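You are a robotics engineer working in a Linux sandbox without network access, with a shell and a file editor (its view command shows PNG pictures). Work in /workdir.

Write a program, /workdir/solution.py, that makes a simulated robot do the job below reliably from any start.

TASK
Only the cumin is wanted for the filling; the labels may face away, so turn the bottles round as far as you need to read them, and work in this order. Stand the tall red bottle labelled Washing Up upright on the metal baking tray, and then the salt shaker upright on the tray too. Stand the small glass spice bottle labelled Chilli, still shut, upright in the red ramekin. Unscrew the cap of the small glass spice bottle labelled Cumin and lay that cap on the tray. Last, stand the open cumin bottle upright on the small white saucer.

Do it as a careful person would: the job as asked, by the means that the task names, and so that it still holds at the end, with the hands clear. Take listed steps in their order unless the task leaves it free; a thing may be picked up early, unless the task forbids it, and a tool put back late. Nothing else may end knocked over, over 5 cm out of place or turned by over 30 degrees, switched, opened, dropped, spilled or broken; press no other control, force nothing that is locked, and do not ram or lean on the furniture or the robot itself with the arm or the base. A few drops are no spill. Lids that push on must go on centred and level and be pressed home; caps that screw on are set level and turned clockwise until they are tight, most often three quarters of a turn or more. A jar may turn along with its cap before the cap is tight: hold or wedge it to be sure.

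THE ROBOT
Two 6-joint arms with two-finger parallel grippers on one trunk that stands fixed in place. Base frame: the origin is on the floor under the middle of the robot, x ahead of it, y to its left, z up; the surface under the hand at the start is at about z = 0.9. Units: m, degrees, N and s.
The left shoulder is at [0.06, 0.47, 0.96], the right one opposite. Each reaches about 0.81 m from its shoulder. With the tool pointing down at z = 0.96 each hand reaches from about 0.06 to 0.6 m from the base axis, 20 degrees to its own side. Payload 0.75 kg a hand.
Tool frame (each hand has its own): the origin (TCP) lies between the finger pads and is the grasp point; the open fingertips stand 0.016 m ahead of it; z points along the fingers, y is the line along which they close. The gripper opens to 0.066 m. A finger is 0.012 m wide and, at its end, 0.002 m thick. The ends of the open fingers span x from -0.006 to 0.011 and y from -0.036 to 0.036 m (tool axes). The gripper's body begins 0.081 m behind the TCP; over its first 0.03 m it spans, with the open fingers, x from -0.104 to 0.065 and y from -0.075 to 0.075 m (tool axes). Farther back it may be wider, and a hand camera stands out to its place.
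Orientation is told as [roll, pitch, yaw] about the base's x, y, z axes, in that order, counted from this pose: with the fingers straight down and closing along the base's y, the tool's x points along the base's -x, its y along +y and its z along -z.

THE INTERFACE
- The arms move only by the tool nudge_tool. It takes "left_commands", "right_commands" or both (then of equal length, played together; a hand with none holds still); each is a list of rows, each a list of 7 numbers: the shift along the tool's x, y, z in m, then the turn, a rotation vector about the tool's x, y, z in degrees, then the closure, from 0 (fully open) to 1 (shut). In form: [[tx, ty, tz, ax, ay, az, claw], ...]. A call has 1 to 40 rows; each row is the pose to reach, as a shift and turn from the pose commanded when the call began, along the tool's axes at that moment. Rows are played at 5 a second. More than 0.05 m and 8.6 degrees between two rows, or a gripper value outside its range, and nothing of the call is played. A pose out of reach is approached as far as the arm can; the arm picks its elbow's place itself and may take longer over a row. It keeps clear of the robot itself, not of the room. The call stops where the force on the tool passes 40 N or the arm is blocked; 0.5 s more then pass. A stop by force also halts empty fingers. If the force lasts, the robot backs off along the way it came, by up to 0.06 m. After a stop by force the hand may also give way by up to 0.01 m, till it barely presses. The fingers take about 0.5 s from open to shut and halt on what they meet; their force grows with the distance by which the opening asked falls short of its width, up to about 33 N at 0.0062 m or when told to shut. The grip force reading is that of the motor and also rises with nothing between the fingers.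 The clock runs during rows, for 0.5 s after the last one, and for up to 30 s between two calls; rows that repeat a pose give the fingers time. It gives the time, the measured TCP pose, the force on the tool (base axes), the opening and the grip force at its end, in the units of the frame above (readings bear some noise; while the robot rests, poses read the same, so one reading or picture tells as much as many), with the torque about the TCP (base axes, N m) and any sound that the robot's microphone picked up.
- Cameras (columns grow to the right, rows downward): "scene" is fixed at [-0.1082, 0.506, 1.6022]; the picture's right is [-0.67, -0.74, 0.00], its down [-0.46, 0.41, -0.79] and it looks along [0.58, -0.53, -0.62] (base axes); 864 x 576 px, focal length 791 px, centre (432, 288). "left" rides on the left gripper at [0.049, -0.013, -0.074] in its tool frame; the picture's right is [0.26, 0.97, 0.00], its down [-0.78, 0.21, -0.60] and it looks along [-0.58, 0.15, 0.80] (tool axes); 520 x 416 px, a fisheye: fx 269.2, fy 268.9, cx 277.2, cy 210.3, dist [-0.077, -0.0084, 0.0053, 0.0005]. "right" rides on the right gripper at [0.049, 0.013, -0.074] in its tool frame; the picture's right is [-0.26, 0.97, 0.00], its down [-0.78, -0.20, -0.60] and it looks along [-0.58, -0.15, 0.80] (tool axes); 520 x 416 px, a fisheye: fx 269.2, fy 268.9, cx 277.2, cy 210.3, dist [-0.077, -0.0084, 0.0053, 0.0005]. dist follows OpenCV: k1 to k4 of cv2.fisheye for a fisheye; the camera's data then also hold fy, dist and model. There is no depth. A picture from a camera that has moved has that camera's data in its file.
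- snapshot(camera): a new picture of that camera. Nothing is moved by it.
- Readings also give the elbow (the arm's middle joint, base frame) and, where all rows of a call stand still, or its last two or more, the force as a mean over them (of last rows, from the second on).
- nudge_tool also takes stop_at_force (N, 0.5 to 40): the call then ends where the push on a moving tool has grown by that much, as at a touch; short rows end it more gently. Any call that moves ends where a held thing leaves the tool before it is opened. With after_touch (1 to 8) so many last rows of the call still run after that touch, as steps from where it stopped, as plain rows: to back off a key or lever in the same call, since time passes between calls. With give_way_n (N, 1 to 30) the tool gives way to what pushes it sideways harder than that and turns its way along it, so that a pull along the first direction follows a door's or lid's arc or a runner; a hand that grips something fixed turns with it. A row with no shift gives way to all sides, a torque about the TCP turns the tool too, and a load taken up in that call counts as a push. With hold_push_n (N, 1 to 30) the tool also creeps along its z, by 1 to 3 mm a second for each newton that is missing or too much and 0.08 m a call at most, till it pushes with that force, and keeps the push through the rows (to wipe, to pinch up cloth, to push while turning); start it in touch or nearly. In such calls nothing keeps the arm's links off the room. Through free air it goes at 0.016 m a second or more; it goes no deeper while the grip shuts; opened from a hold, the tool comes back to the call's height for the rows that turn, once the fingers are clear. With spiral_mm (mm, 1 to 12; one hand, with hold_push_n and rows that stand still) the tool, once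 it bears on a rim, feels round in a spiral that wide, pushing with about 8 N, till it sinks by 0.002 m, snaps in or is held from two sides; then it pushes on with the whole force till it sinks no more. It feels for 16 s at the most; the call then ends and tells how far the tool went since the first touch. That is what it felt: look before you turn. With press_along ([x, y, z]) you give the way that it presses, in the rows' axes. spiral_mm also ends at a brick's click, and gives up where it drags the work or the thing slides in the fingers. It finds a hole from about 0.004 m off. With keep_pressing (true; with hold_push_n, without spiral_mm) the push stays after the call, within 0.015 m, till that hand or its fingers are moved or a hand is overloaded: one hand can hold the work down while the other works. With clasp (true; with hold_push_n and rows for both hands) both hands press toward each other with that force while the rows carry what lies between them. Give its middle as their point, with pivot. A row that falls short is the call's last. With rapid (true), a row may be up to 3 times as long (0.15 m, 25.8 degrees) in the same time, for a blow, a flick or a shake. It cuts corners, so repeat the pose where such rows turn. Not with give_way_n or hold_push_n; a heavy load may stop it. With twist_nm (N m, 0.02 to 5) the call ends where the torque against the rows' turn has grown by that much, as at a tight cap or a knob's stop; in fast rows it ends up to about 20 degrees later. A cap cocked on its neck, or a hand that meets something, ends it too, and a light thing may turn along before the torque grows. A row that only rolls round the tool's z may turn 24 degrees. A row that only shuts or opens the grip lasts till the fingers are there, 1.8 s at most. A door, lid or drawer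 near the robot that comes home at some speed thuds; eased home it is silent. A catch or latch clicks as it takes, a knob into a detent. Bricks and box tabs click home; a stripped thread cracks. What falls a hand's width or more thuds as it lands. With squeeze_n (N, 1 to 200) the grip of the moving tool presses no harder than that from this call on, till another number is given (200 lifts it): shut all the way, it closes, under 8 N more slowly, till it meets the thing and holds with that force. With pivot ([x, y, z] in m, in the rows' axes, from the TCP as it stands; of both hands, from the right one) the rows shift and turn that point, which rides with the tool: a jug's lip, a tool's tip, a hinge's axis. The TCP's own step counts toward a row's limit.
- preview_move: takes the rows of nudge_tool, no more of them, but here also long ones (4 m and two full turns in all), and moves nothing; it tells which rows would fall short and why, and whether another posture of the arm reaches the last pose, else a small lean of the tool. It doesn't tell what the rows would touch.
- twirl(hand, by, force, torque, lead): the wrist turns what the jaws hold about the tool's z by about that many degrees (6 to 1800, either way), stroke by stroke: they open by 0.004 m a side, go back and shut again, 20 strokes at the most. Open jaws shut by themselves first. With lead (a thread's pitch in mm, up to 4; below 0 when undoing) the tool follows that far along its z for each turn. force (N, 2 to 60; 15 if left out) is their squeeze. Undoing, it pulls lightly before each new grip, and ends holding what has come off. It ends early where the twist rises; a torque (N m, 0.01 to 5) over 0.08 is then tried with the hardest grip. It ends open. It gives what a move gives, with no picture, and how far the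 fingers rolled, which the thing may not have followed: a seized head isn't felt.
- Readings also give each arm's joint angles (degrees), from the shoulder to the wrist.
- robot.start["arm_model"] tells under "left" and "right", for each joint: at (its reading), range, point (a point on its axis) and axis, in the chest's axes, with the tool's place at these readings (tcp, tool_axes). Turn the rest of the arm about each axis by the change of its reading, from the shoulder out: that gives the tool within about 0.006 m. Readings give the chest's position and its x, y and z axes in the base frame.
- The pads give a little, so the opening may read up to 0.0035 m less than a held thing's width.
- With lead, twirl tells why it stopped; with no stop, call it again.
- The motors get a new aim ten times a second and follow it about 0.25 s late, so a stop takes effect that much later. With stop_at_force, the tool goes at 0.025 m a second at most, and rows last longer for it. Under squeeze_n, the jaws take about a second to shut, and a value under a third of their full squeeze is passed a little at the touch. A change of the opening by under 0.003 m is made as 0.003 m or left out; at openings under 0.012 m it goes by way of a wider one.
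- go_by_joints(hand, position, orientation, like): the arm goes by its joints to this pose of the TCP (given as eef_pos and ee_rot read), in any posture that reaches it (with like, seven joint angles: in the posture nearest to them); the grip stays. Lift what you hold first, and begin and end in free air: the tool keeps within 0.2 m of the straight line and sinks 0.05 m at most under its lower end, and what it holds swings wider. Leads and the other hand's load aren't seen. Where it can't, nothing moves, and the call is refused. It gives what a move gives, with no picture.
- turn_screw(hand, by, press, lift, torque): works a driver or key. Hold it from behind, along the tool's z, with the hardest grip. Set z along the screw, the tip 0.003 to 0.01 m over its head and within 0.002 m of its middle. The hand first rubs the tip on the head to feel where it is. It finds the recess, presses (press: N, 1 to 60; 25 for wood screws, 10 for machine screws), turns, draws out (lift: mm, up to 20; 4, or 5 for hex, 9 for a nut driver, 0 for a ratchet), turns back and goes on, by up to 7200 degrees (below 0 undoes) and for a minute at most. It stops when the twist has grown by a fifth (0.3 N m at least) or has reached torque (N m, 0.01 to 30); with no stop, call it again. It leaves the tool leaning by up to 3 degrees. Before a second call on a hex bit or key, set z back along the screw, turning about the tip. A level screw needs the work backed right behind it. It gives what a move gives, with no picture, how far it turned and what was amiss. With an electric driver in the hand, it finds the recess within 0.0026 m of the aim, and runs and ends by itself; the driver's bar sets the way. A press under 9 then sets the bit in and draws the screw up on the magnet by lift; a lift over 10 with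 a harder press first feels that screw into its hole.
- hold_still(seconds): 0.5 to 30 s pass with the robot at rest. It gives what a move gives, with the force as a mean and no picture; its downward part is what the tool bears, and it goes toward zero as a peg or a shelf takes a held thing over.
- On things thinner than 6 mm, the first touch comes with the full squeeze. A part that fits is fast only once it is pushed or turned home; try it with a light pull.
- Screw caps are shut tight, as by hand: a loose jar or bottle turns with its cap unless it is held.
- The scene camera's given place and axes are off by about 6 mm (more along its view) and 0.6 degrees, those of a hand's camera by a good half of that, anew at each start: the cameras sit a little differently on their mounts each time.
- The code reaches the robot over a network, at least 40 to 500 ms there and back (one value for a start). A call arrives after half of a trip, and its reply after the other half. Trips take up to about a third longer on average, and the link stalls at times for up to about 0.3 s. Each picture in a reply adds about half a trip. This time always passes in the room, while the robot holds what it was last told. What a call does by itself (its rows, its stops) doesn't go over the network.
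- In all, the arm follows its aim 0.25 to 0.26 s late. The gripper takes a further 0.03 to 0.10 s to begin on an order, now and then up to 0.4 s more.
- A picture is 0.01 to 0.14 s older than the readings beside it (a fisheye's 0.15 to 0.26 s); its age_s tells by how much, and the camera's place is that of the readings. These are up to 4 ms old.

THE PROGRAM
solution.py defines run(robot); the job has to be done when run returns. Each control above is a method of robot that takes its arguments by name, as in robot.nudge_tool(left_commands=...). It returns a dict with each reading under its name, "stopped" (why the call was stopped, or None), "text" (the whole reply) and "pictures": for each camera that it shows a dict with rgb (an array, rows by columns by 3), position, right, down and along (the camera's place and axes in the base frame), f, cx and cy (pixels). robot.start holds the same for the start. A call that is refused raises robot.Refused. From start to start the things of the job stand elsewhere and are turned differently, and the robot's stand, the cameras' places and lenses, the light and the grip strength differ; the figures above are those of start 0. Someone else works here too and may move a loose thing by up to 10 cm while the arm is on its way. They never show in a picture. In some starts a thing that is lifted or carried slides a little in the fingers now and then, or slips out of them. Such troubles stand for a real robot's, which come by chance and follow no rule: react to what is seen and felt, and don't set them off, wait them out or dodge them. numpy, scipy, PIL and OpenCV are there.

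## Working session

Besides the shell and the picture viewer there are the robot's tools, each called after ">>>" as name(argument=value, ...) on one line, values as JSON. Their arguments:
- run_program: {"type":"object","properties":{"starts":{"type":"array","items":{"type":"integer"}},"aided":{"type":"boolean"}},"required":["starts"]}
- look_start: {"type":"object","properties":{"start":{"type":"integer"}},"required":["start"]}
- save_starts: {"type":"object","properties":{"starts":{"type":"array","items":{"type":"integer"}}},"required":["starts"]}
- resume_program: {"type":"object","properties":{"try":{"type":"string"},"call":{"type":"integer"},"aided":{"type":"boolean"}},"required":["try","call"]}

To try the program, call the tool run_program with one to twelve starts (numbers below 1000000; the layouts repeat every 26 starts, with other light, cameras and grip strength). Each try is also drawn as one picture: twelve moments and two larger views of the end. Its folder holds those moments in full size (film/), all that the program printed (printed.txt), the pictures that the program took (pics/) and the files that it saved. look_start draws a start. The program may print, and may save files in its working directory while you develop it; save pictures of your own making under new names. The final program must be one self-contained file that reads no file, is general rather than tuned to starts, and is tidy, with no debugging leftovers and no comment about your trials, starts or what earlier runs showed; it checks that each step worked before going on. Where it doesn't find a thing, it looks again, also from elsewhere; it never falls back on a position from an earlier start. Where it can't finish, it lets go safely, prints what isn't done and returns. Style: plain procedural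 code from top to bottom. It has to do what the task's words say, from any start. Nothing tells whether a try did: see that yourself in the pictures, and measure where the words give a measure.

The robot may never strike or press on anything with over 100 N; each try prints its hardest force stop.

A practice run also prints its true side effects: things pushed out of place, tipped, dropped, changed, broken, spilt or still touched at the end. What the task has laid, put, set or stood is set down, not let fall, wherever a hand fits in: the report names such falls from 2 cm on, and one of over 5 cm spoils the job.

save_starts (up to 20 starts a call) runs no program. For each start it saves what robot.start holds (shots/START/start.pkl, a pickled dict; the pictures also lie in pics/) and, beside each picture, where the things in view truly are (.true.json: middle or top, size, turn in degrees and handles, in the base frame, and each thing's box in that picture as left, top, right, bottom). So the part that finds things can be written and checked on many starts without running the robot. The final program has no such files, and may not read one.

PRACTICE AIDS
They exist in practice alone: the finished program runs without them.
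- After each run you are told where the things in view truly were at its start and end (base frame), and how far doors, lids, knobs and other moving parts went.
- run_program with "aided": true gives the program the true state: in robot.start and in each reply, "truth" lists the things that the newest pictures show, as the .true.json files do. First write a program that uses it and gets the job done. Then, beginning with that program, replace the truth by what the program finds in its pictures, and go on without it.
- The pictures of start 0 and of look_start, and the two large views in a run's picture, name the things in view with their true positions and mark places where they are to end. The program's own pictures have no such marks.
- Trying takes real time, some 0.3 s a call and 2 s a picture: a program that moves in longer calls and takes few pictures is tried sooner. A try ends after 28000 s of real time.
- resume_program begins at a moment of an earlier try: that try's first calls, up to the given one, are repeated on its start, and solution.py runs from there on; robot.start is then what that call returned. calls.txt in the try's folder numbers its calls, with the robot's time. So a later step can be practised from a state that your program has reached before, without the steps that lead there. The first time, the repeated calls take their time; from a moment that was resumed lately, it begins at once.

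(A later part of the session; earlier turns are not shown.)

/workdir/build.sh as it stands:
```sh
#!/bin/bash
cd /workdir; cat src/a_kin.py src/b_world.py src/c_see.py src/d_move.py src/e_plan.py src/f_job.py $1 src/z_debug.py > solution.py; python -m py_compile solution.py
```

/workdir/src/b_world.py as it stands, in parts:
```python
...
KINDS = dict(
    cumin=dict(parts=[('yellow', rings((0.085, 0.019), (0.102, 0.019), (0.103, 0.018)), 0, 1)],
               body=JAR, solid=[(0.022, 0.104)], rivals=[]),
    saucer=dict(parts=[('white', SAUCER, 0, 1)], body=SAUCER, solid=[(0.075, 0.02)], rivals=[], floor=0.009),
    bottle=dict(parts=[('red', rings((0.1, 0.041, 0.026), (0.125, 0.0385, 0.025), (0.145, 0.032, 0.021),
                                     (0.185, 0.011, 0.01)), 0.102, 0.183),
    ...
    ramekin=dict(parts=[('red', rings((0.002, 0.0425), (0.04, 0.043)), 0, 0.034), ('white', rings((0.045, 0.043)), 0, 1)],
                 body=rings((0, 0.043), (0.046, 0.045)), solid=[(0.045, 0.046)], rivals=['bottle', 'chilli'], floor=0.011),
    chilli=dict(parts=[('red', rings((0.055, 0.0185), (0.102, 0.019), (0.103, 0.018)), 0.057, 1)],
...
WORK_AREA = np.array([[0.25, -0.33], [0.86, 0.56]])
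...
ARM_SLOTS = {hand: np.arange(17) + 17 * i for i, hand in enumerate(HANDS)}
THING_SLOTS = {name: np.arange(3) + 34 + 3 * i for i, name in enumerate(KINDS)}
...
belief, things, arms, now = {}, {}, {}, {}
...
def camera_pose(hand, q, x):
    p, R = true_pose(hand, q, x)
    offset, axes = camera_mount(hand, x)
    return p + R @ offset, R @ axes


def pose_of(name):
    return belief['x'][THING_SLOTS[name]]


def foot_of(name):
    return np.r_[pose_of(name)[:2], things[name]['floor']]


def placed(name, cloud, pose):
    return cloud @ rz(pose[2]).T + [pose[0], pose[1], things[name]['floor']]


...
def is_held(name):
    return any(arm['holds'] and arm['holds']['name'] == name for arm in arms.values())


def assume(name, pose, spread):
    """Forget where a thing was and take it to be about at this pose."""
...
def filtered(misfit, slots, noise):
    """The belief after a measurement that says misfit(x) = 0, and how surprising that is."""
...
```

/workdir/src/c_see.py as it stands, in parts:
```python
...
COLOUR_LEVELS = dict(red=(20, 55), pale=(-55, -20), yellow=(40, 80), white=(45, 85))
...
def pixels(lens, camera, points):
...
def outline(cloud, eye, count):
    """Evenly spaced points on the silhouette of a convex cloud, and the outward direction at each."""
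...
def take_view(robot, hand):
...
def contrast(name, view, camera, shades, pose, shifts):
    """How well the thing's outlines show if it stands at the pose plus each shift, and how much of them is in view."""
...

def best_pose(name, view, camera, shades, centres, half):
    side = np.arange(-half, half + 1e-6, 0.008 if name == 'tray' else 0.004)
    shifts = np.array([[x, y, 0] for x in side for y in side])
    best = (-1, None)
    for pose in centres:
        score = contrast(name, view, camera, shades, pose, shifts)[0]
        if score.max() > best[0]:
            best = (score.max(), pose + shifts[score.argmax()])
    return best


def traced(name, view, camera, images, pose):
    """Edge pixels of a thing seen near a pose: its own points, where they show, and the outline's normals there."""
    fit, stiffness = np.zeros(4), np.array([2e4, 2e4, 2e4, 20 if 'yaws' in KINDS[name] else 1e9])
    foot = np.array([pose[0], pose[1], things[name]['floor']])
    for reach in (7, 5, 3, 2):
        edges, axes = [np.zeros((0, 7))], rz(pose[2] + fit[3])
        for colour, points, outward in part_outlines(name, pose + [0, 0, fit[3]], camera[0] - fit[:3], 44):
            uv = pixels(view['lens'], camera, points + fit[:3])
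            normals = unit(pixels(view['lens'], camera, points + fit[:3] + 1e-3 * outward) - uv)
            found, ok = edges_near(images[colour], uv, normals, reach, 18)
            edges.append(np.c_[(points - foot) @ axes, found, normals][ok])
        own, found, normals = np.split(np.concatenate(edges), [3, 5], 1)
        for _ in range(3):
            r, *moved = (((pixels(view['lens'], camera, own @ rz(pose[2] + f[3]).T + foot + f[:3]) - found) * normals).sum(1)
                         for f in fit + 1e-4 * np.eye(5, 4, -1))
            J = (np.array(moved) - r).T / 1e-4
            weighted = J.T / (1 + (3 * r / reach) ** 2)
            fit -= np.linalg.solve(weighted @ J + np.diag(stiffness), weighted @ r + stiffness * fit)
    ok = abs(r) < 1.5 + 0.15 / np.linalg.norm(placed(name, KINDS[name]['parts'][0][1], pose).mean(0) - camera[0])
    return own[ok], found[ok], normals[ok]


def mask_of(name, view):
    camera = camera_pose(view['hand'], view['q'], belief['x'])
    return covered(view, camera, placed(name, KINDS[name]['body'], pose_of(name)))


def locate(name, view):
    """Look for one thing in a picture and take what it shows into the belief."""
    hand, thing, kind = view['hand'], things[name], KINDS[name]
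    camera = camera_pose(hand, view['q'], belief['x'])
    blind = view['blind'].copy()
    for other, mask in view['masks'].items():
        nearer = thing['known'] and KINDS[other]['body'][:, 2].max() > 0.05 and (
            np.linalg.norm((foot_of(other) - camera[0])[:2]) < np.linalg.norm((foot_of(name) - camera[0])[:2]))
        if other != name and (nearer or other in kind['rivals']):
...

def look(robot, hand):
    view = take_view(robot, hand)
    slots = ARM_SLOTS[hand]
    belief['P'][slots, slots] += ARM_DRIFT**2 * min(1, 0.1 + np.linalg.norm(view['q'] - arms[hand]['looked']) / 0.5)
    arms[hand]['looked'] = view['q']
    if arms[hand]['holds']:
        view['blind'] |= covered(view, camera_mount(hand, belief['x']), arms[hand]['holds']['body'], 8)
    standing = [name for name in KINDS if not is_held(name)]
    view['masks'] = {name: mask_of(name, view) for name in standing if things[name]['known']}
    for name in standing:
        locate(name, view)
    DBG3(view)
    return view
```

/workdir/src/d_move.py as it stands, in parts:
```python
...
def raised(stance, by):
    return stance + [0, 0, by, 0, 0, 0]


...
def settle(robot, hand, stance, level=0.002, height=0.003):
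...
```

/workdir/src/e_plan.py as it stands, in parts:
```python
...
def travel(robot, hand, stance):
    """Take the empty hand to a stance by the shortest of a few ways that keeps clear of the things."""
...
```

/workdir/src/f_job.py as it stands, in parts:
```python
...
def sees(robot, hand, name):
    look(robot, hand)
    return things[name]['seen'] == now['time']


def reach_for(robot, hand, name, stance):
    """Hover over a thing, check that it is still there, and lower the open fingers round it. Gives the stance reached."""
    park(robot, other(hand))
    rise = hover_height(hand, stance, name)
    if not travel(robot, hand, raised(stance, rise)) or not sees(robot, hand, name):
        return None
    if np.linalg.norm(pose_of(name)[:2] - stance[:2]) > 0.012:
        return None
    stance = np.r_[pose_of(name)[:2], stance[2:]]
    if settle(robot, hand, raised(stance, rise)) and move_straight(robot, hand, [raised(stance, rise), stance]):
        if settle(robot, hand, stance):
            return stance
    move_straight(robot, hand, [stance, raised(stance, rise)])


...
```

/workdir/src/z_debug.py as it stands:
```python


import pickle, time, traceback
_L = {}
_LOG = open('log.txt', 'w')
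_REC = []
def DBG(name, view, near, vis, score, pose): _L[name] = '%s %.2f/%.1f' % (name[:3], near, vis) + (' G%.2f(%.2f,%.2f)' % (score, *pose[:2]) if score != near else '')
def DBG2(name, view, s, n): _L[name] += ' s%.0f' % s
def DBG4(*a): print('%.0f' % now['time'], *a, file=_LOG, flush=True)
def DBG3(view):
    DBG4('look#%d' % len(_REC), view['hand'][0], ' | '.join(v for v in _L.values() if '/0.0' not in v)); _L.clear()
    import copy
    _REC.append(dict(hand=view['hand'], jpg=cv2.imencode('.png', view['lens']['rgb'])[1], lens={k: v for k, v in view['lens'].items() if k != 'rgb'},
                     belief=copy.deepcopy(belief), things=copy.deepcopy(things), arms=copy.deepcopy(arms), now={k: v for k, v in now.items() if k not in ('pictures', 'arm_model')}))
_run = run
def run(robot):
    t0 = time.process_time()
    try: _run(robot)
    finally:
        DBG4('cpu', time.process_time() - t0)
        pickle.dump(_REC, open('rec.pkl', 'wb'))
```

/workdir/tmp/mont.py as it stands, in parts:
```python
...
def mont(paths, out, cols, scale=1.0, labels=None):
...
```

View /workdir/runs/009_start0/film.png

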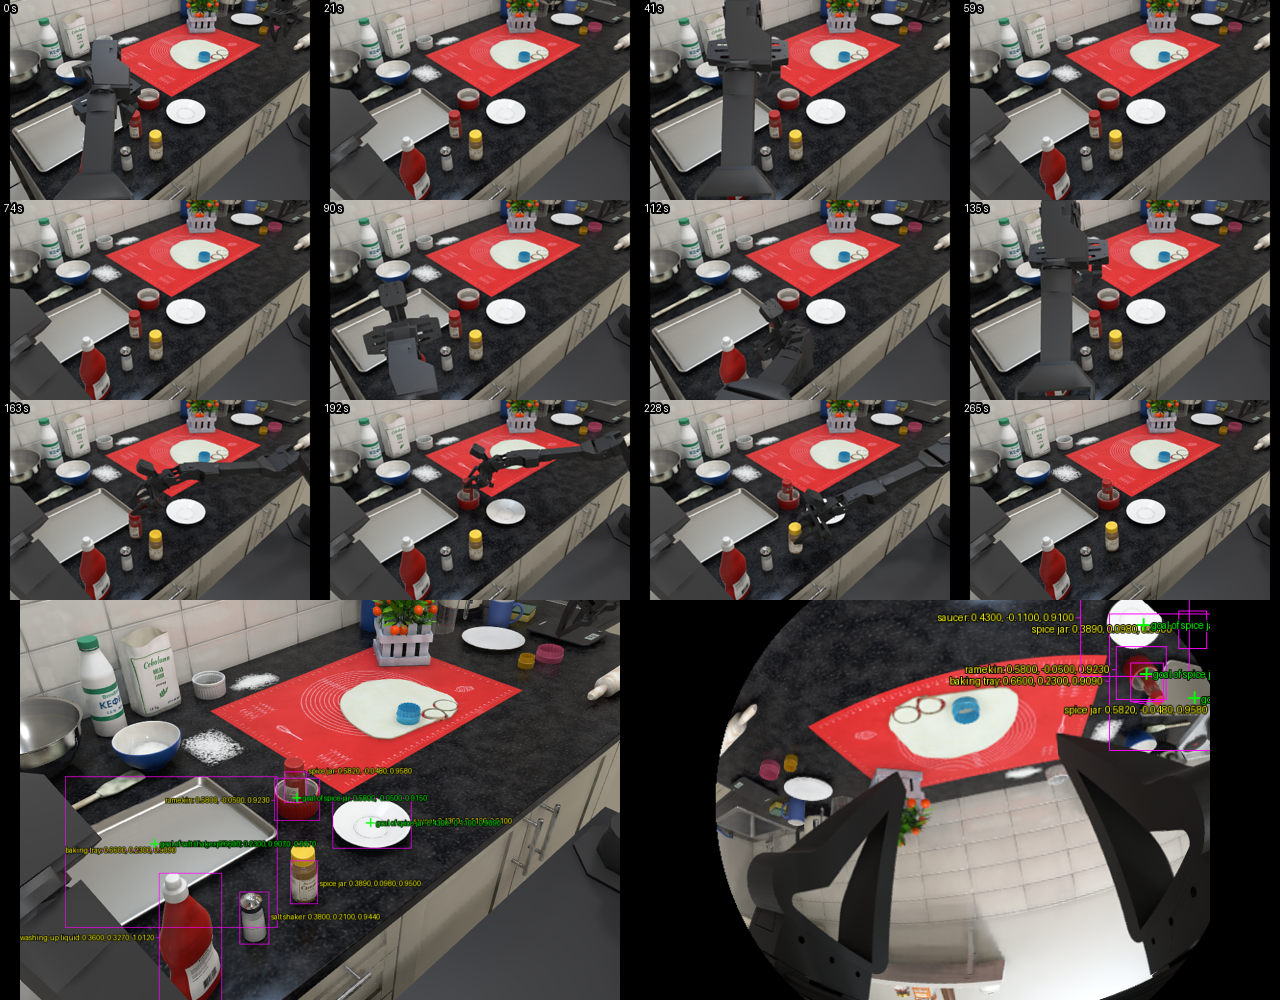

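```bash
cd /workdir && cat tmp/off.py tmp/mont.py tmp/layouts.py
```

```text
import sys,glob,pickle,time; sys.path.insert(0,'/workdir/tmp')
from mont import mont
exec(''.join(open('/workdir/src/'+f).read() for f in('a_kin.py','b_world.py','c_see.py')))
np.set_printoptions(suppress=True,linewidth=200,precision=1)
class Fake:
    def hold_still(s,**k): return s.e['r']
    def snapshot(s,camera): return dict(pictures={camera:s.e['pic']})
NAME={'washing-up liquid':'bottle','baking tray':'tray','salt shaker':'salt','ramekin':'ramekin','saucer':'saucer'}
L={}
def DBG(name,view,near,vis,score,pose): L[name]='%s %.2f/%.1f'%(name[:3],near,vis)+(' G%.2f'%score if score!=near else '')
def DBG2(name,view,s,n): L[name]+=' s%.0f'%s
def DBG3(view): pass
def draw(view):
    im=cv2.resize(np.uint8(np.clip(view['rgb'],0,255))[...,::-1],None,fx=1.5,fy=1.5);im=im.copy();m=cv2.resize(np.uint8(view['blind']),None,fx=1.5,fy=1.5)>0;im[m,0]=np.maximum(im[m,0],90)
    cam=camera_pose(view['hand'],view['q'],belief['x'])
    for n in KINDS:
        if things[n]['known']:
            for c,cl,_,_ in KINDS[n]['parts']:
                cv2.polylines(im,[np.int32((pixels(view['lens'],cam,outline(placed(n,cl,pose_of(n)),cam[0],60)[0])*1.5+.25)*16)],True,(0,255,0) if things[n]['seen']==now['time'] else (255,0,255),1,cv2.LINE_AA,4)
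    return im[:420]
if __name__=='__main__':
  OUT=[]
  for f in sys.argv[2:]:
    D=pickle.load(open(f+'/log.pkl','rb'));R=Fake();begin(D['start']);ims=[];t0=time.time()
    for e in D['log']:
        R.e=e
        if e['tag']=='wall':
            if e['r'][e['cam']+'_width']>.06:
                if not calibrate_camera(R,e['cam']): print('calib failed')
            continue
        L.clear();v=look(R,e['cam']);ims.append(draw(v))
        OUT.append(dict(f=f,rgb=v['rgb'].clip(0,255).astype(np.uint8),lens={k:x for k,x in v['lens'].items() if k!='rgb'},cam=camera_pose(v['hand'],v['q'],belief['x']),poses={n:pose_of(n) for n in KINDS},truth=D['truth']))
        if sys.argv[1]=='v': print(e['cam'][0],' | '.join(L.values()))
    T={NAME[t['name']]:t['centre'][:2] for t in D['truth'] if t['name'] in NAME}
    J=[t['centre'][:2] for t in D['truth'] if t['name']=='spice jar']
    for n in('cumin','chilli'): T[n]=min(J,key=lambda j:np.linalg.norm(j-pose_of(n)[:2]))
    A=np.array([T[n] for n in KINDS]);B=np.array([pose_of(n)[:2] for n in KINDS]);d=np.median(B-A,0)
    print(f,'%.0fs'%(time.time()-t0),d*1e3,' '.join('%s%s'%(n[:3],(b-a-d)*1e3) for n,a,b in zip(KINDS,A,B)))
    for h in HANDS:
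        x=belief['x'][ARM_SLOTS[h]];print('  ',h,x[:6]/DEG,x[6:9]*1e3,x[9:11]/DEG,x[11:14]*1e3,x[14:]/DEG)
  mont(ims[:9],'/workdir/tmp/a.png',3,.85)
  pickle.dump(OUT,open('/workdir/tmp/views.pkl','wb'))
import sys, cv2, numpy as np
def mont(paths, out, cols, scale=1.0, labels=None):
    ims=[]
    for i,p in enumerate(paths):
        im=cv2.imread(p) if isinstance(p,str) else p.copy()
        if scale!=1: im=cv2.resize(im,None,fx=scale,fy=scale,interpolation=cv2.INTER_AREA if scale<1 else cv2.INTER_CUBIC)
        l=labels[i] if labels else (p[-28:] if isinstance(p,str) else str(i))
        cv2.putText(im,str(l),(3,14),0,0.45,(0,0,0),3);cv2.putText(im,str(l),(3,14),0,0.45,(0,255,255),1)
        ims.append(im)
    h=max(i.shape[0] for i in ims);w=max(i.shape[1] for i in ims)
    rows=(len(ims)+cols-1)//cols
    M=np.zeros((rows*h,cols*w,3),np.uint8)
    for k,im in enumerate(ims):
        M[k//cols*h:k//cols*h+im.shape[0],k%cols*w:k%cols*w+im.shape[1]]=im
    cv2.imwrite(out,M)
if __name__=='__main__':
    mont(sys.argv[4:],sys.argv[1],int(sys.argv[2]),float(sys.argv[3]))
import pickle,glob,json,numpy as np
NAME={'washing-up liquid':'bottle','baking tray':'tray','salt shaker':'salt','ramekin':'ramekin','saucer':'saucer'}
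def layout(n):
    T={};J=[]
    for m in (n,n+26):
      for f in glob.glob('/workdir/shots/%d/pics/*.true.json'%m):
        d=json.load(open(f));d=d if isinstance(d,list) else d.get('things',d.get('truth'))
        for t in d:
            if t['name'] in NAME: T[NAME[t['name']]]=t['centre'][:2]
            if t['name'] in('spice jar','lid') and all(np.linalg.norm(np.subtract(j,t['centre'][:2]))>.01 for j in J): J.append(t['centre'][:2])
    return T,J
if __name__=='__main__':
    for n in range(26): print(n,*layout(n))
```

```bash
cd /workdir && cat > tmp/rec.py <<'E'
# python tmp/rec.py run_dir idx idx ... : re-run look on recorded pictures, draw overlay
import sys,glob,pickle,time,copy; sys.path.insert(0,'/workdir/tmp')
from mont import mont
exec(''.join(open('/workdir/src/'+f).read() for f in('a_kin.py','b_world.py','c_see.py','d_move.py','e_plan.py')))
np.set_printoptions(suppress=True,linewidth=200,precision=3)
L={}
def DBG(name,view,near,vis,score,pose): L[name]='%s %.2f/%.1f'%(name[:3],near,vis)+(' G%.2f'%score if score!=near else '')
def DBG2(name,view,s,n): L[name]+=' s%.0f n%d'%(s,n)
def DBG3(view): pass
def DBG4(*a): print(*a)
class Fake:
    def hold_still(s,**k): return s.e['now']
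    def snapshot(s,camera): return dict(pictures={camera:dict(s.e['lens'],rgb=cv2.imdecode(s.e['jpg'],1))})
def load(e):
    for d,k in((belief,'belief'),(things,'things'),(arms,'arms'),(now,'now')): d.clear();d.update(copy.deepcopy(e[k]))
def draw(view,z=1.5,lines=True):
    im=cv2.resize(np.uint8(np.clip(view['rgb'],0,255))[...,::-1],None,fx=z,fy=z);im=im.copy();m=cv2.resize(np.uint8(view['blind']),None,fx=z,fy=z)>0
    if not lines: return im
    im[m,0]=np.maximum(im[m,0],90)
    cam=camera_pose(view['hand'],view['q'],belief['x'])
    for n in KINDS:
        if things[n]['known'] and not is_held(n):
            for c,cl,_,_ in KINDS[n]['parts']:
                cv2.polylines(im,[np.int32((pixels(view['lens'],cam,outline(placed(n,cl,pose_of(n)),cam[0],60)[0])*z+.25)*16)],True,(0,255,0) if things[n]['seen']==now['time'] else (255,0,255),1,cv2.LINE_AA,4)
    return im
if __name__=='__main__':
    ims=[];lab=[];redo=False;lines=True
    for a in sys.argv[1:]:
        if a=='redo': redo=True;continue
        if a=='raw': lines=False;continue
        if not a.isdigit(): D=pickle.load(open(glob.glob('/workdir/runs/*'+a+'/rec.pkl')[-1],'rb'));continue
        e=D[int(a)];R=Fake();R.e=e;load(e)
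        if redo:
            for t in things.values(): t['seen']=min(t['seen'],now['time']-1)
            L.clear();v=look(R,e['hand']);print(a,' | '.join(L.values()))
        else: v=take_view(R,e['hand'])
        ims.append(draw(v,lines=lines));lab.append(a)
    n=len(ims);mont(ims,'/workdir/tmp/a.png',2 if n<5 else 3,(1 if n<3 else .85) if n<5 else .6,lab)
E
python tmp/rec.py 009_start0 5 11 17 22
```

```text
(no output)
```

View /workdir/tmp/a.png

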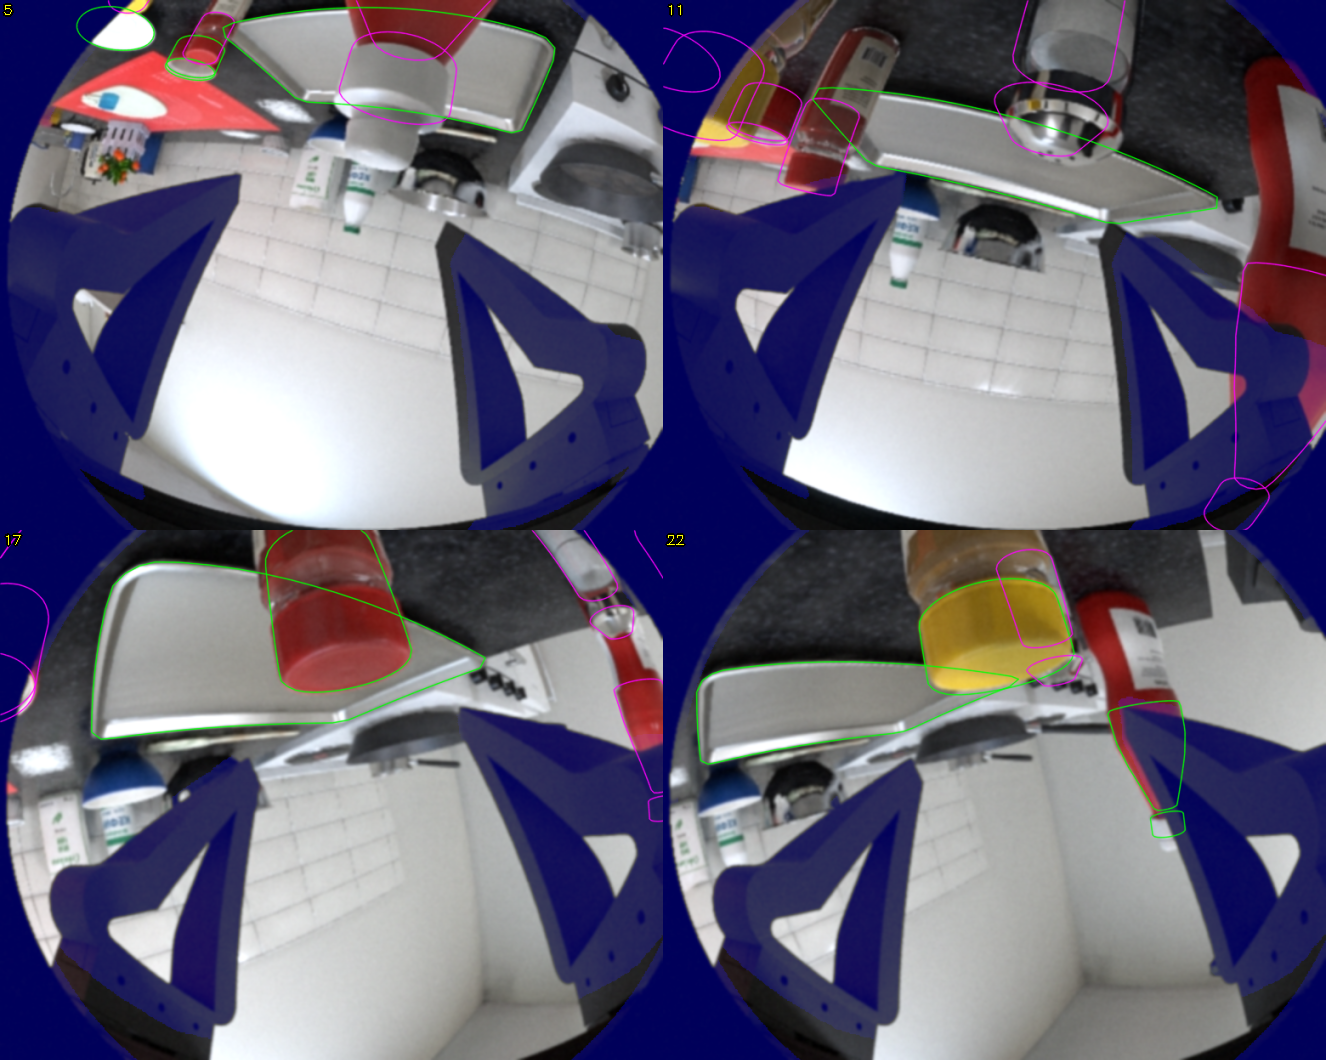

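```bash
cd /workdir && python - <<'E'
import re
s=open('src/c_see.py').read()
a=s.index('def locate(');b=s.index('def look(')
s=s[:a]+'''def measured(name, view, camera, images, pose, visible):
    """The misfit and noise that the edges of a thing near a pose give, or None if too few of them show."""
    own, found, normals = traced(name, view, camera, images, pose, int(44 / max(visible, 0.35)))
    if len(own) < 14:
        return None
    per_mm = 0.27 / np.linalg.norm(placed(name, own, pose).mean(0) - camera[0])
    noise = (0.6 + 0.05 * per_mm**2) * np.eye(len(own)) + (0.15 + 0.1 * per_mm**2) * (normals @ normals.T + 2)

    def misfit(x):
        points = placed(name, own, x[THING_SLOTS[name]])
        return ((pixels(view['lens'], camera_pose(view['hand'], view['q'], x), points) - found) * normals).sum(1)

    return misfit, np.r_[ARM_SLOTS[view['hand']], THING_SLOTS[name][:3 if 'yaws' in KINDS[name] else 2]], noise


def locate(name, view):
    """Look for one thing in a picture, first where it was and then everywhere, and take it into the belief."""
    thing, kind = things[name], KINDS[name]
    camera = camera_pose(view['hand'], view['q'], belief['x'])
    blind = view['blind'].copy()
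    for rival, mask in view['masks'].items():
        nearer = thing['known'] and KINDS[rival]['body'][:, 2].max() > 0.05 and (
            np.linalg.norm((foot_of(rival) - camera[0])[:2]) < np.linalg.norm((foot_of(name) - camera[0])[:2]))
        if rival != name and (nearer or rival in kind['rivals']):
            blind |= mask
    images = {part[0]: np.where(blind, np.float32('nan'), view[part[0]]) for part in kind['parts']}
    shades = {c: np.clip((images[c] - COLOUR_LEVELS[c][0]) / float(np.ptp(COLOUR_LEVELS[c])), 0, 1) for c in images}
    if thing['known']:
        score, visible, pose = best_pose(name, view, camera, shades, [pose_of(name)], 0.012)
        DBG(name, view, score, visible, score, pose)
        measurement = measured(name, view, camera, images, pose, visible) if score > 0.35 else None
        if measurement:
            after, surprise = filtered(*measurement)
            DBG2(name, view, surprise, len(measurement[2]))
            if surprise < 25 and score > 0.55 * min(1, visible / 0.85):
                belief.update(after)
                return True
        if contrast(name, view, camera, shades, pose_of(name), np.zeros((1, 3)))[1][0] < 0.6:
            return False
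    inset = np.array([0.15, 0.2]) if name == 'tray' else np.zeros(2)
    xs, ys = (np.arange(a + 0.025, b, 0.05) for a, b in zip(WORK_AREA[0] + inset, WORK_AREA[1] - inset / 2))
    centres = [np.array([x, y, yaw]) for x in xs for y in ys for yaw in kind.get('yaws', [0])]
    score, visible, pose = best_pose(name, view, camera, shades, centres, 0.024)
    DBG5(name, score, visible, pose)
    measurement = measured(name, view, camera, images, pose, visible) if score > 0.6 and visible > 0.6 else None
    if measurement:
        assume(name, pose, 0.1)
        belief.update(filtered(*measurement)[0])
    return bool(measurement)


'''+s[b:]
s=s.replace('''    for name in standing:
        locate(name, view)
''','''    for name in standing:
        if locate(name, view):
            things[name]['seen'] = now['time']
            view['masks'][name] = mask_of(name, view)
''')
s=s.replace('''    best = (-1, None)
    for pose in centres:
        score = contrast(name, view, camera, shades, pose, shifts)[0]
        if score.max() > best[0]:
            best = (score.max(), pose + shifts[score.argmax()])
''','''    best = (-2, 0, None)
    for pose in centres:
        score, visible = contrast(name, view, camera, shades, pose, shifts)
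        k = score.argmax()
        if score[k] > best[0]:
            best = (score[k], visible[k], pose + shifts[k])
''')
s=s.replace('def traced(name, view, camera, images, pose):','def traced(name, view, camera, images, pose, count):').replace("camera[0] - fit[:3], 44)","camera[0] - fit[:3], count)")
open('src/c_see.py','w').write(s)
s=open('src/b_world.py').read()
s=s.replace("floor=0.011","floor=0.008")
open('src/b_world.py','w').write(s)
for f in('src/z_debug.py','tmp/rec.py','tmp/off.py'):
    s=open(f).read()
    v='_L' if 'debug' in f else 'L'
    s=s.replace('def DBG3(',"def DBG5(name, score, vis, pose): %s[name] = %s.get(name, name[:3]) + ' G%%.2f/%%.1f(%%.2f,%%.2f)' %% (score, vis, *pose[:2])\ndef DBG3("%(v,v))
    open(f,'w').write(s)
E
python tmp/rec.py redo 009_start0 5 7 11 13 15 17 22 20 25; python tmp/off.py q runs/008_start2 runs/008_start14 runs/007_start4 | grep runs
```

```text
5 cum 0.27/0.2 | sau 0.71/0.5 s1 n33 | bot 0.71/0.6 s14 n15 | ram 0.79/0.5 s0 n57 | chi 0.41/0.4 s5 n15 | tra 0.74/0.6 s2 n80 | sal 0.00/0.0
7 cum 0.00/0.1 | sau 0.69/0.4 s0 n37 | bot 0.62/0.5 s13 n17 | ram 0.79/0.5 s0 n62 | chi 0.42/0.4 | tra 0.70/0.5 s2 n96 | sal 0.00/0.0
11 cum 0.39/0.4 s16 n36 | sau 0.00/0.0 | bot 0.07/0.1 | ram 0.37/0.2 s1 n35 | chi 0.29/0.4 | tra 0.45/0.6 s5 n62 | sal 0.47/0.8 s13 n42 G0.45/0.5(0.58,-0.13)
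13 cum 0.43/0.4 s15 n31 | sau 0.00/0.0 | bot 0.07/0.1 | ram 0.37/0.2 s3 n25 | chi 0.34/0.4 | tra 0.47/0.6 s18 n66 | sal 0.41/0.8 s21 n29 G0.44/0.5(0.57,-0.11)
15 cum 0.35/0.4 | sau 0.00/0.0 | bot 0.12/0.2 | ram 0.66/0.5 s1 n32 | chi 0.44/0.4 s6 n16 | tra 0.45/0.7 s7 n59 | sal 0.46/0.7 s9 n36 G0.43/0.6(0.59,-0.14)
17 cum 0.00/0.0 | sau 0.00/0.0 | bot 0.19/0.1 | ram 0.05/0.1 | chi 0.96/0.9 G0.92/0.9(0.47,0.10) | tra 0.56/0.8 s1 n69 | sal 0.17/0.1
22 cum 0.96/1.0 s1 n26 | sau 0.00/0.0 | bot 0.59/0.4 s6 n28 | ram 0.00/0.0 | chi 0.00/0.0 | tra 0.57/0.7 s3 n68 | sal 0.17/0.2
20 cum 0.00/0.0 | sau 0.00/0.0 | bot 0.00/0.0 | ram 0.23/0.1 | chi 1.00/0.7 s0 n24 | tra 0.25/0.6 | sal 0.00/0.0
25 cum 0.98/1.0 s0 n28 | sau 0.00/0.0 | bot 0.26/0.2 | ram 0.01/0.1 | chi 0.00/0.0 | tra 0.56/0.7 s2 n67 | sal 0.55/0.7 s1 n40
runs/008_start2 4s [-1.6  5.6] cum[-0.2  0. ] sau[4.1 1.4] bot[-2.  -1.5] ram[3.4 2.3] chi[ 1.5 -1.1] tra[-1.1  2.9] sal[ 0.  -0.8]
runs/008_start14 4s [-2.5 -5.7] cum[ 0.2 -2. ] sau[-0.8  1.9] bot[ 3.5 -1.4] ram[-0.8  0. ] chi[-0.4  2.6] tra[ 0.  -1.9] sal[1.6 0.2]
runs/007_start4 5s [ 2.1 -2.7] cum[ 0.1 -0.2] sau[-0.3  1.2] bot[ 1.3 -1.7] ram[-0.2  0. ] chi[-1.   0.1] tra[ 0.  -0.8] sal[0.4 0.2]
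```

```bash
cd /workdir && python - <<'E'
s=open('src/c_see.py').read()
s=s.replace('''def best_pose(name, view, camera, shades, centres, half):
    side = np.arange(-half, half + 1e-6, 0.008 if name == 'tray' else 0.004)
''','''def best_pose(name, view, camera, shades, centres, half):
    side = np.linspace(-half, half, 7 if name == 'tray' else 13)
''')
s=s.replace('''    for reach in (7, 5, 3, 2):
        edges, axes''','''    per_mm = 0.27 / np.linalg.norm(placed(name, KINDS[name]['parts'][0][1], pose).mean(0) - camera[0])
    for reach in np.array([7, 5, 3, 2]) * max(1, per_mm / 1.7):
        edges, axes''')
s=s.replace("ok = abs(r) < 1.5 + 0.15 / np.linalg.norm(placed(name, KINDS[name]['parts'][0][1], pose).mean(0) - camera[0])","ok = abs(r) < 1.5 + 0.6 * per_mm")
open('src/c_see.py','w').write(s)
s=open('src/f_job.py').read()
s=s.replace('''    if not travel(robot, hand, raised(stance, rise)) or not sees(robot, hand, name):
        return None
''','''    if not travel(robot, hand, raised(stance, rise)):
        return None
    if not sees(robot, hand, name):
        DBG4('NOT SEEN at hover', name)
''')
s=s.replace('''        if settle(robot, hand, stance):
            return stance
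''','''        if not sees(robot, hand, name):
            DBG4('NOT SEEN at bottom', name)
        stance = np.r_[pose_of(name)[:2], stance[2:]]
        if settle(robot, hand, stance):
            return stance
''')
open('src/f_job.py','w').write(s)
E
python tmp/rec.py redo 009_start0 5 7 11 13 15 17 22 20 25; python tmp/off.py q runs/008_start2 runs/008_start14 runs/007_start4 | grep runs; ./build.sh
```

```text
5 cum 0.29/0.2 | sau 0.72/0.5 s1 n35 | bot 0.76/0.6 s18 n20 | ram 0.79/0.5 s0 n63 | chi 0.44/0.4 s6 n16 | tra 0.74/0.6 s2 n81 | sal 0.00/0.0
7 cum 0.00/0.1 | sau 0.70/0.4 s0 n39 | bot 0.64/0.5 s13 n23 | ram 0.80/0.5 s0 n63 | chi 0.42/0.4 s9 n21 | tra 0.79/0.6 s2 n83 | sal 0.00/0.0
11 cum 0.41/0.4 s16 n37 | sau 0.00/0.0 | bot 0.07/0.1 | ram 0.41/0.2 s2 n36 | chi 0.30/0.4 | tra 0.47/0.7 s10 n58 | sal 0.47/0.8 s4 n41 G0.45/0.5(0.58,-0.13)
13 cum 0.43/0.4 s15 n34 | sau 0.00/0.0 | bot 0.07/0.1 | ram 0.38/0.2 s7 n36 | chi 0.34/0.4 | tra 0.47/0.7 s7 n62 | sal 0.45/0.8 s19 n37 G0.45/0.5(0.58,-0.13)
15 cum 0.39/0.4 s12 n34 | sau 0.00/0.0 | bot 0.07/0.1 | ram 0.43/0.3 s6 n32 | chi 0.40/0.4 s2 n18 | tra 0.48/0.6 s26 n62 G0.46/0.7(0.66,0.23) | sal 0.45/0.7 s10 n39 G0.42/0.5(0.58,-0.13)
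17 cum 0.00/0.0 | sau 0.00/0.0 | bot 0.19/0.1 | ram 0.05/0.1 | chi 0.96/0.9 s0 n22 | tra 0.71/0.8 s1 n69 | sal 0.19/0.1
22 cum 0.98/1.0 s1 n33 | sau 0.00/0.0 | bot 0.59/0.4 s5 n29 | ram 0.00/0.0 | chi 0.00/0.0 | tra 0.62/0.7 s2 n65 | sal 0.17/0.2
20 cum 0.00/0.0 | sau 0.00/0.0 | bot 0.00/0.0 | ram 0.24/0.1 | chi 1.00/0.7 s0 n23 | tra 0.39/0.6 s13 n65 | sal 0.00/0.0
25 cum 1.00/1.0 s0 n39 | sau 0.00/0.0 | bot 0.26/0.2 | ram 0.01/0.1 | chi 0.00/0.0 | tra 0.64/0.7 s2 n69 | sal 0.55/0.7 s1 n36
runs/008_start2 4s [-2.   6.2] cum[-0.1  0. ] sau[4.5 1.3] bot[-2.1 -1.5] ram[3.8 2.5] chi[ 1.9 -1.4] tra[-1.2  3.2] sal[ 0.  -0.8]
runs/008_start14 4s [-2.5 -5.4] cum[ 0.2 -2. ] sau[-0.7  1.9] bot[ 3.3 -1.5] ram[-0.7  0. ] chi[-0.4  2.4] tra[ 0.  -1.9] sal[1.6 0.1]
runs/007_start4 5s [ 1.6 -2. ] cum[-0.  -0.1] sau[0.  1.3] bot[ 1.5 -1.8] ram[0.1 0.4] chi[-1.  0.] tra[-0.3 -0.3] sal[0.2 0.5]
```

>>> run_program(starts=[0,1,2,3])

```text
start 0: the program ran to its end; ended at 357 s after 170 calls; force stops 0; side effects: none; picture: runs/010_start0/film.png
truly, at the start (base frame, m): washing-up liquid middle [0.36, 0.327, 1.012], turned 112.0 degrees; baking tray middle [0.66, 0.23, 0.909], turned -90.0 degrees; salt shaker middle [0.38, 0.21, 0.944], turned 90.0 degrees; spice jar middle [0.473, 0.101, 0.95], turned 132.0 degrees; ramekin middle [0.58, -0.05, 0.923], turned -90.0 degrees; spice jar middle [0.352, 0.114, 0.95], turned -95.0 degrees; saucer middle [0.43, -0.11, 0.91], turned -90.0 degrees; lid middle [0.352, 0.114, 0.994], turned -95.0 degrees; lid middle [0.473, 0.101, 0.994], turned 132.0 degrees; dough scrap middle [0.602, -0.595, 0.904]; dough round middle [0.624, -0.554, 0.906]; round dough cutter middle [0.652, -0.482, 0.925], turned -83.0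 degrees; top left chest drawer middle [0.498, 0.175, 0.78], slid to 0.0 (shut 0.0, open 0.475); dough round middle [0.634, -0.614, 0.905]
truly, at the end (base frame, m): washing-up liquid middle [0.683, 0.222, 1.016], turned 130.0 degrees; baking tray middle [0.66, 0.23, 0.909], turned -90.0 degrees; salt shaker middle [0.577, 0.151, 0.948], turned 76.0 degrees; spice jar middle [0.581, -0.049, 0.958], turned 116.0 degrees; ramekin middle [0.58, -0.05, 0.923], turned -90.0 degrees; spice jar middle [0.388, 0.113, 0.95], turned -92.0 degrees; saucer middle [0.43, -0.11, 0.91], turned -90.0 degrees
truly, parts that move: top left chest drawer slides from 0 (shut) to 475 (open) mm: 0 at the start, 0 to 0 on the way, 0 at the end; cooker oven dial turns from 0 (shut) to 260 (open) degrees: 0 at the start, 0 to 0 on the way, 0 at the end; second left chest drawer slides from 0 (shut) to 475 (open) mm: 0 at the start, 0 to 0 on the way, 0 at the end
bottle True
salt True
chilli True

start 1: the program ran to its end; ended at 346 s after 168 calls; force stops 0; side effects: none; picture: runs/010_start1/film.png
truly, at the start (base frame, m): washing-up liquid middle [0.44, 0.339, 1.012], turned -53.0 degrees; baking tray middle [0.66, 0.23, 0.909], turned -90.0 degrees; salt shaker middle [0.38, 0.21, 0.944], turned 90.0 degrees; spice jar middle [0.351, 0.145, 0.95], turned 93.0 degrees; ramekin middle [0.58, -0.05, 0.923], turned -90.0 degrees; spice jar middle [0.471, 0.181, 0.95], turned 41.0 degrees; saucer middle [0.43, -0.11, 0.91], turned -90.0 degrees; dough scrap middle [0.602, -0.595, 0.904]; dough round middle [0.624, -0.554, 0.906]; round dough cutter middle [0.652, -0.482, 0.925], turned -83.0 degrees; dough round middle [0.634, -0.614, 0.905]
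truly, at the end (base frame, m): washing-up liquid middle [0.683, 0.23, 1.016], turned -56.0 degrees; baking tray middle [0.66, 0.23, 0.909], turned -90.0 degrees; salt shaker middle [0.618, 0.113, 0.948], turned 136.0 degrees; spice jar middle [0.581, -0.049, 0.958], turned 67.0 degrees; ramekin middle [0.58, -0.05, 0.923], turned -90.0 degrees; spice jar middle [0.39, 0.114, 0.95], turned 29.0 degrees; saucer middle [0.43, -0.11, 0.91], turned -90.0 degrees
truly, parts that move: cooker oven dial turns from 0 (shut) to 260 (open) degrees: 0 at the start, 0 to 0 on the way, 0 at the end; top left chest drawer slides from 0 (shut) to 475 (open) mm: 0 at the start, 0 to 0 on the way, 0 at the end; cooker front right knob turns from 180 (shut) to 0 (open) degrees: 180 at the start, 180 to 180 on the way, 180 at the end; second left chest drawer slides from 0 (shut) to 475 (open) mm: 0 at the start, 0 to 0 on the way, 0 at the end
bottle True
salt True
chilli True

start 2: the program ran to its end; ended at 337 s after 163 calls; force stops 0; side effects: none; picture: runs/010_start2/film.png
truly, at the start (base frame, m): washing-up liquid middle [0.371, 0.367, 1.012], turned 177.0 degrees; baking tray middle [0.66, 0.23, 0.909], turned -90.0 degrees; salt shaker middle [0.38, 0.21, 0.944], turned 90.0 degrees; spice jar middle [0.319, 0.042, 0.95], turned 153.0 degrees; ramekin middle [0.58, -0.05, 0.923], turned -90.0 degrees; spice jar middle [0.448, 0.154, 0.95], turned -72.0 degrees; saucer middle [0.43, -0.11, 0.91], turned -90.0 degrees; lid middle [0.448, 0.154, 0.994], turned -72.0 degrees; lid middle [0.319, 0.042, 0.994], turned 153.0 degrees; dough scrap middle [0.602, -0.595, 0.904]; dough round middle [0.624, -0.554, 0.906]; round dough cutter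 middle [0.652, -0.482, 0.925], turned -83.0 degrees; dough round middle [0.634, -0.614, 0.905]; top left chest drawer middle [0.498, 0.175, 0.78], slid to 0.0 (shut 0.0, open 0.475)
truly, at the end (base frame, m): washing-up liquid middle [0.68, 0.231, 1.016], turned 174.0 degrees; baking tray middle [0.66, 0.23, 0.909], turned -90.0 degrees; salt shaker middle [0.601, 0.151, 0.948], turned 96.0 degrees; spice jar middle [0.581, -0.049, 0.958], turned 129.0 degrees; ramekin middle [0.58, -0.05, 0.923], turned -90.0 degrees; spice jar middle [0.395, 0.113, 0.95], turned -82.0 degrees; saucer middle [0.43, -0.11, 0.91], turned -90.0 degrees
truly, parts that move: top left chest drawer slides from 0 (shut) to 475 (open) mm: 0 at the start, 0 to 0 on the way, 0 at the end; cooker oven dial turns from 0 (shut) to 260 (open) degrees: 0 at the start, 0 to 0 on the way, 0 at the end; second left chest drawer slides from 0 (shut) to 475 (open) mm: 0 at the start, 0 to 0 on the way, 0 at the end
bottle True
salt True
chilli True

start 3: the program ran to its end; ended at 408 s after 188 calls; force stops 0; side effects: none; picture: runs/010_start3/film.png
truly, at the start (base frame, m): washing-up liquid middle [0.433, 0.401, 1.012], turned -7.0 degrees; baking tray middle [0.66, 0.23, 0.909], turned -90.0 degrees; salt shaker middle [0.38, 0.21, 0.944], turned 90.0 degrees; spice jar middle [0.317, 0.015, 0.95], turned 174.0 degrees; ramekin middle [0.58, -0.05, 0.923], turned -90.0 degrees; spice jar middle [0.429, 0.063, 0.95], turned 166.0 degrees; saucer middle [0.43, -0.11, 0.91], turned -90.0 degrees; lid middle [0.317, 0.015, 0.994], turned 174.0 degrees; lid middle [0.429, 0.063, 0.994], turned 166.0 degrees; dough scrap middle [0.602, -0.595, 0.904];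 top left chest drawer middle [0.498, 0.175, 0.78], slid to 0.0 (shut 0.0, open 0.475); dough round middle [0.624, -0.554, 0.906]; round dough cutter middle [0.652, -0.482, 0.925], turned -83.0 degrees; dough round middle [0.634, -0.614, 0.905]
truly, at the end (base frame, m): washing-up liquid middle [0.68, 0.227, 1.016], turned -17.0 degrees; baking tray middle [0.66, 0.23, 0.909], turned -90.0 degrees; salt shaker middle [0.58, 0.15, 0.948], turned 97.0 degrees; spice jar middle [0.584, -0.048, 0.958], turned 150.0 degrees; ramekin middle [0.58, -0.05, 0.923], turned -90.0 degrees; spice jar middle [0.393, 0.119, 0.95], turned 167.0 degrees; saucer middle [0.43, -0.11, 0.91], turned -90.0 degrees
truly, parts that move: top left chest drawer slides from 0 (shut) to 475 (open) mm: 0 at the start, 0 to 0 on the way, 0 at the end; cooker oven dial turns from 0 (shut) to 260 (open) degrees: 0 at the start, 0 to 0 on the way, 0 at the end; cooker front right knob turns from 180 (shut) to 0 (open) degrees: 180 at the start, 180 to 180 on the way, 180 at the end; second left chest drawer slides from 0 (shut) to 475 (open) mm: 0 at the start, 0 to 0 on the way, 0 at the end
bottle True
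salt True
chilli True
```

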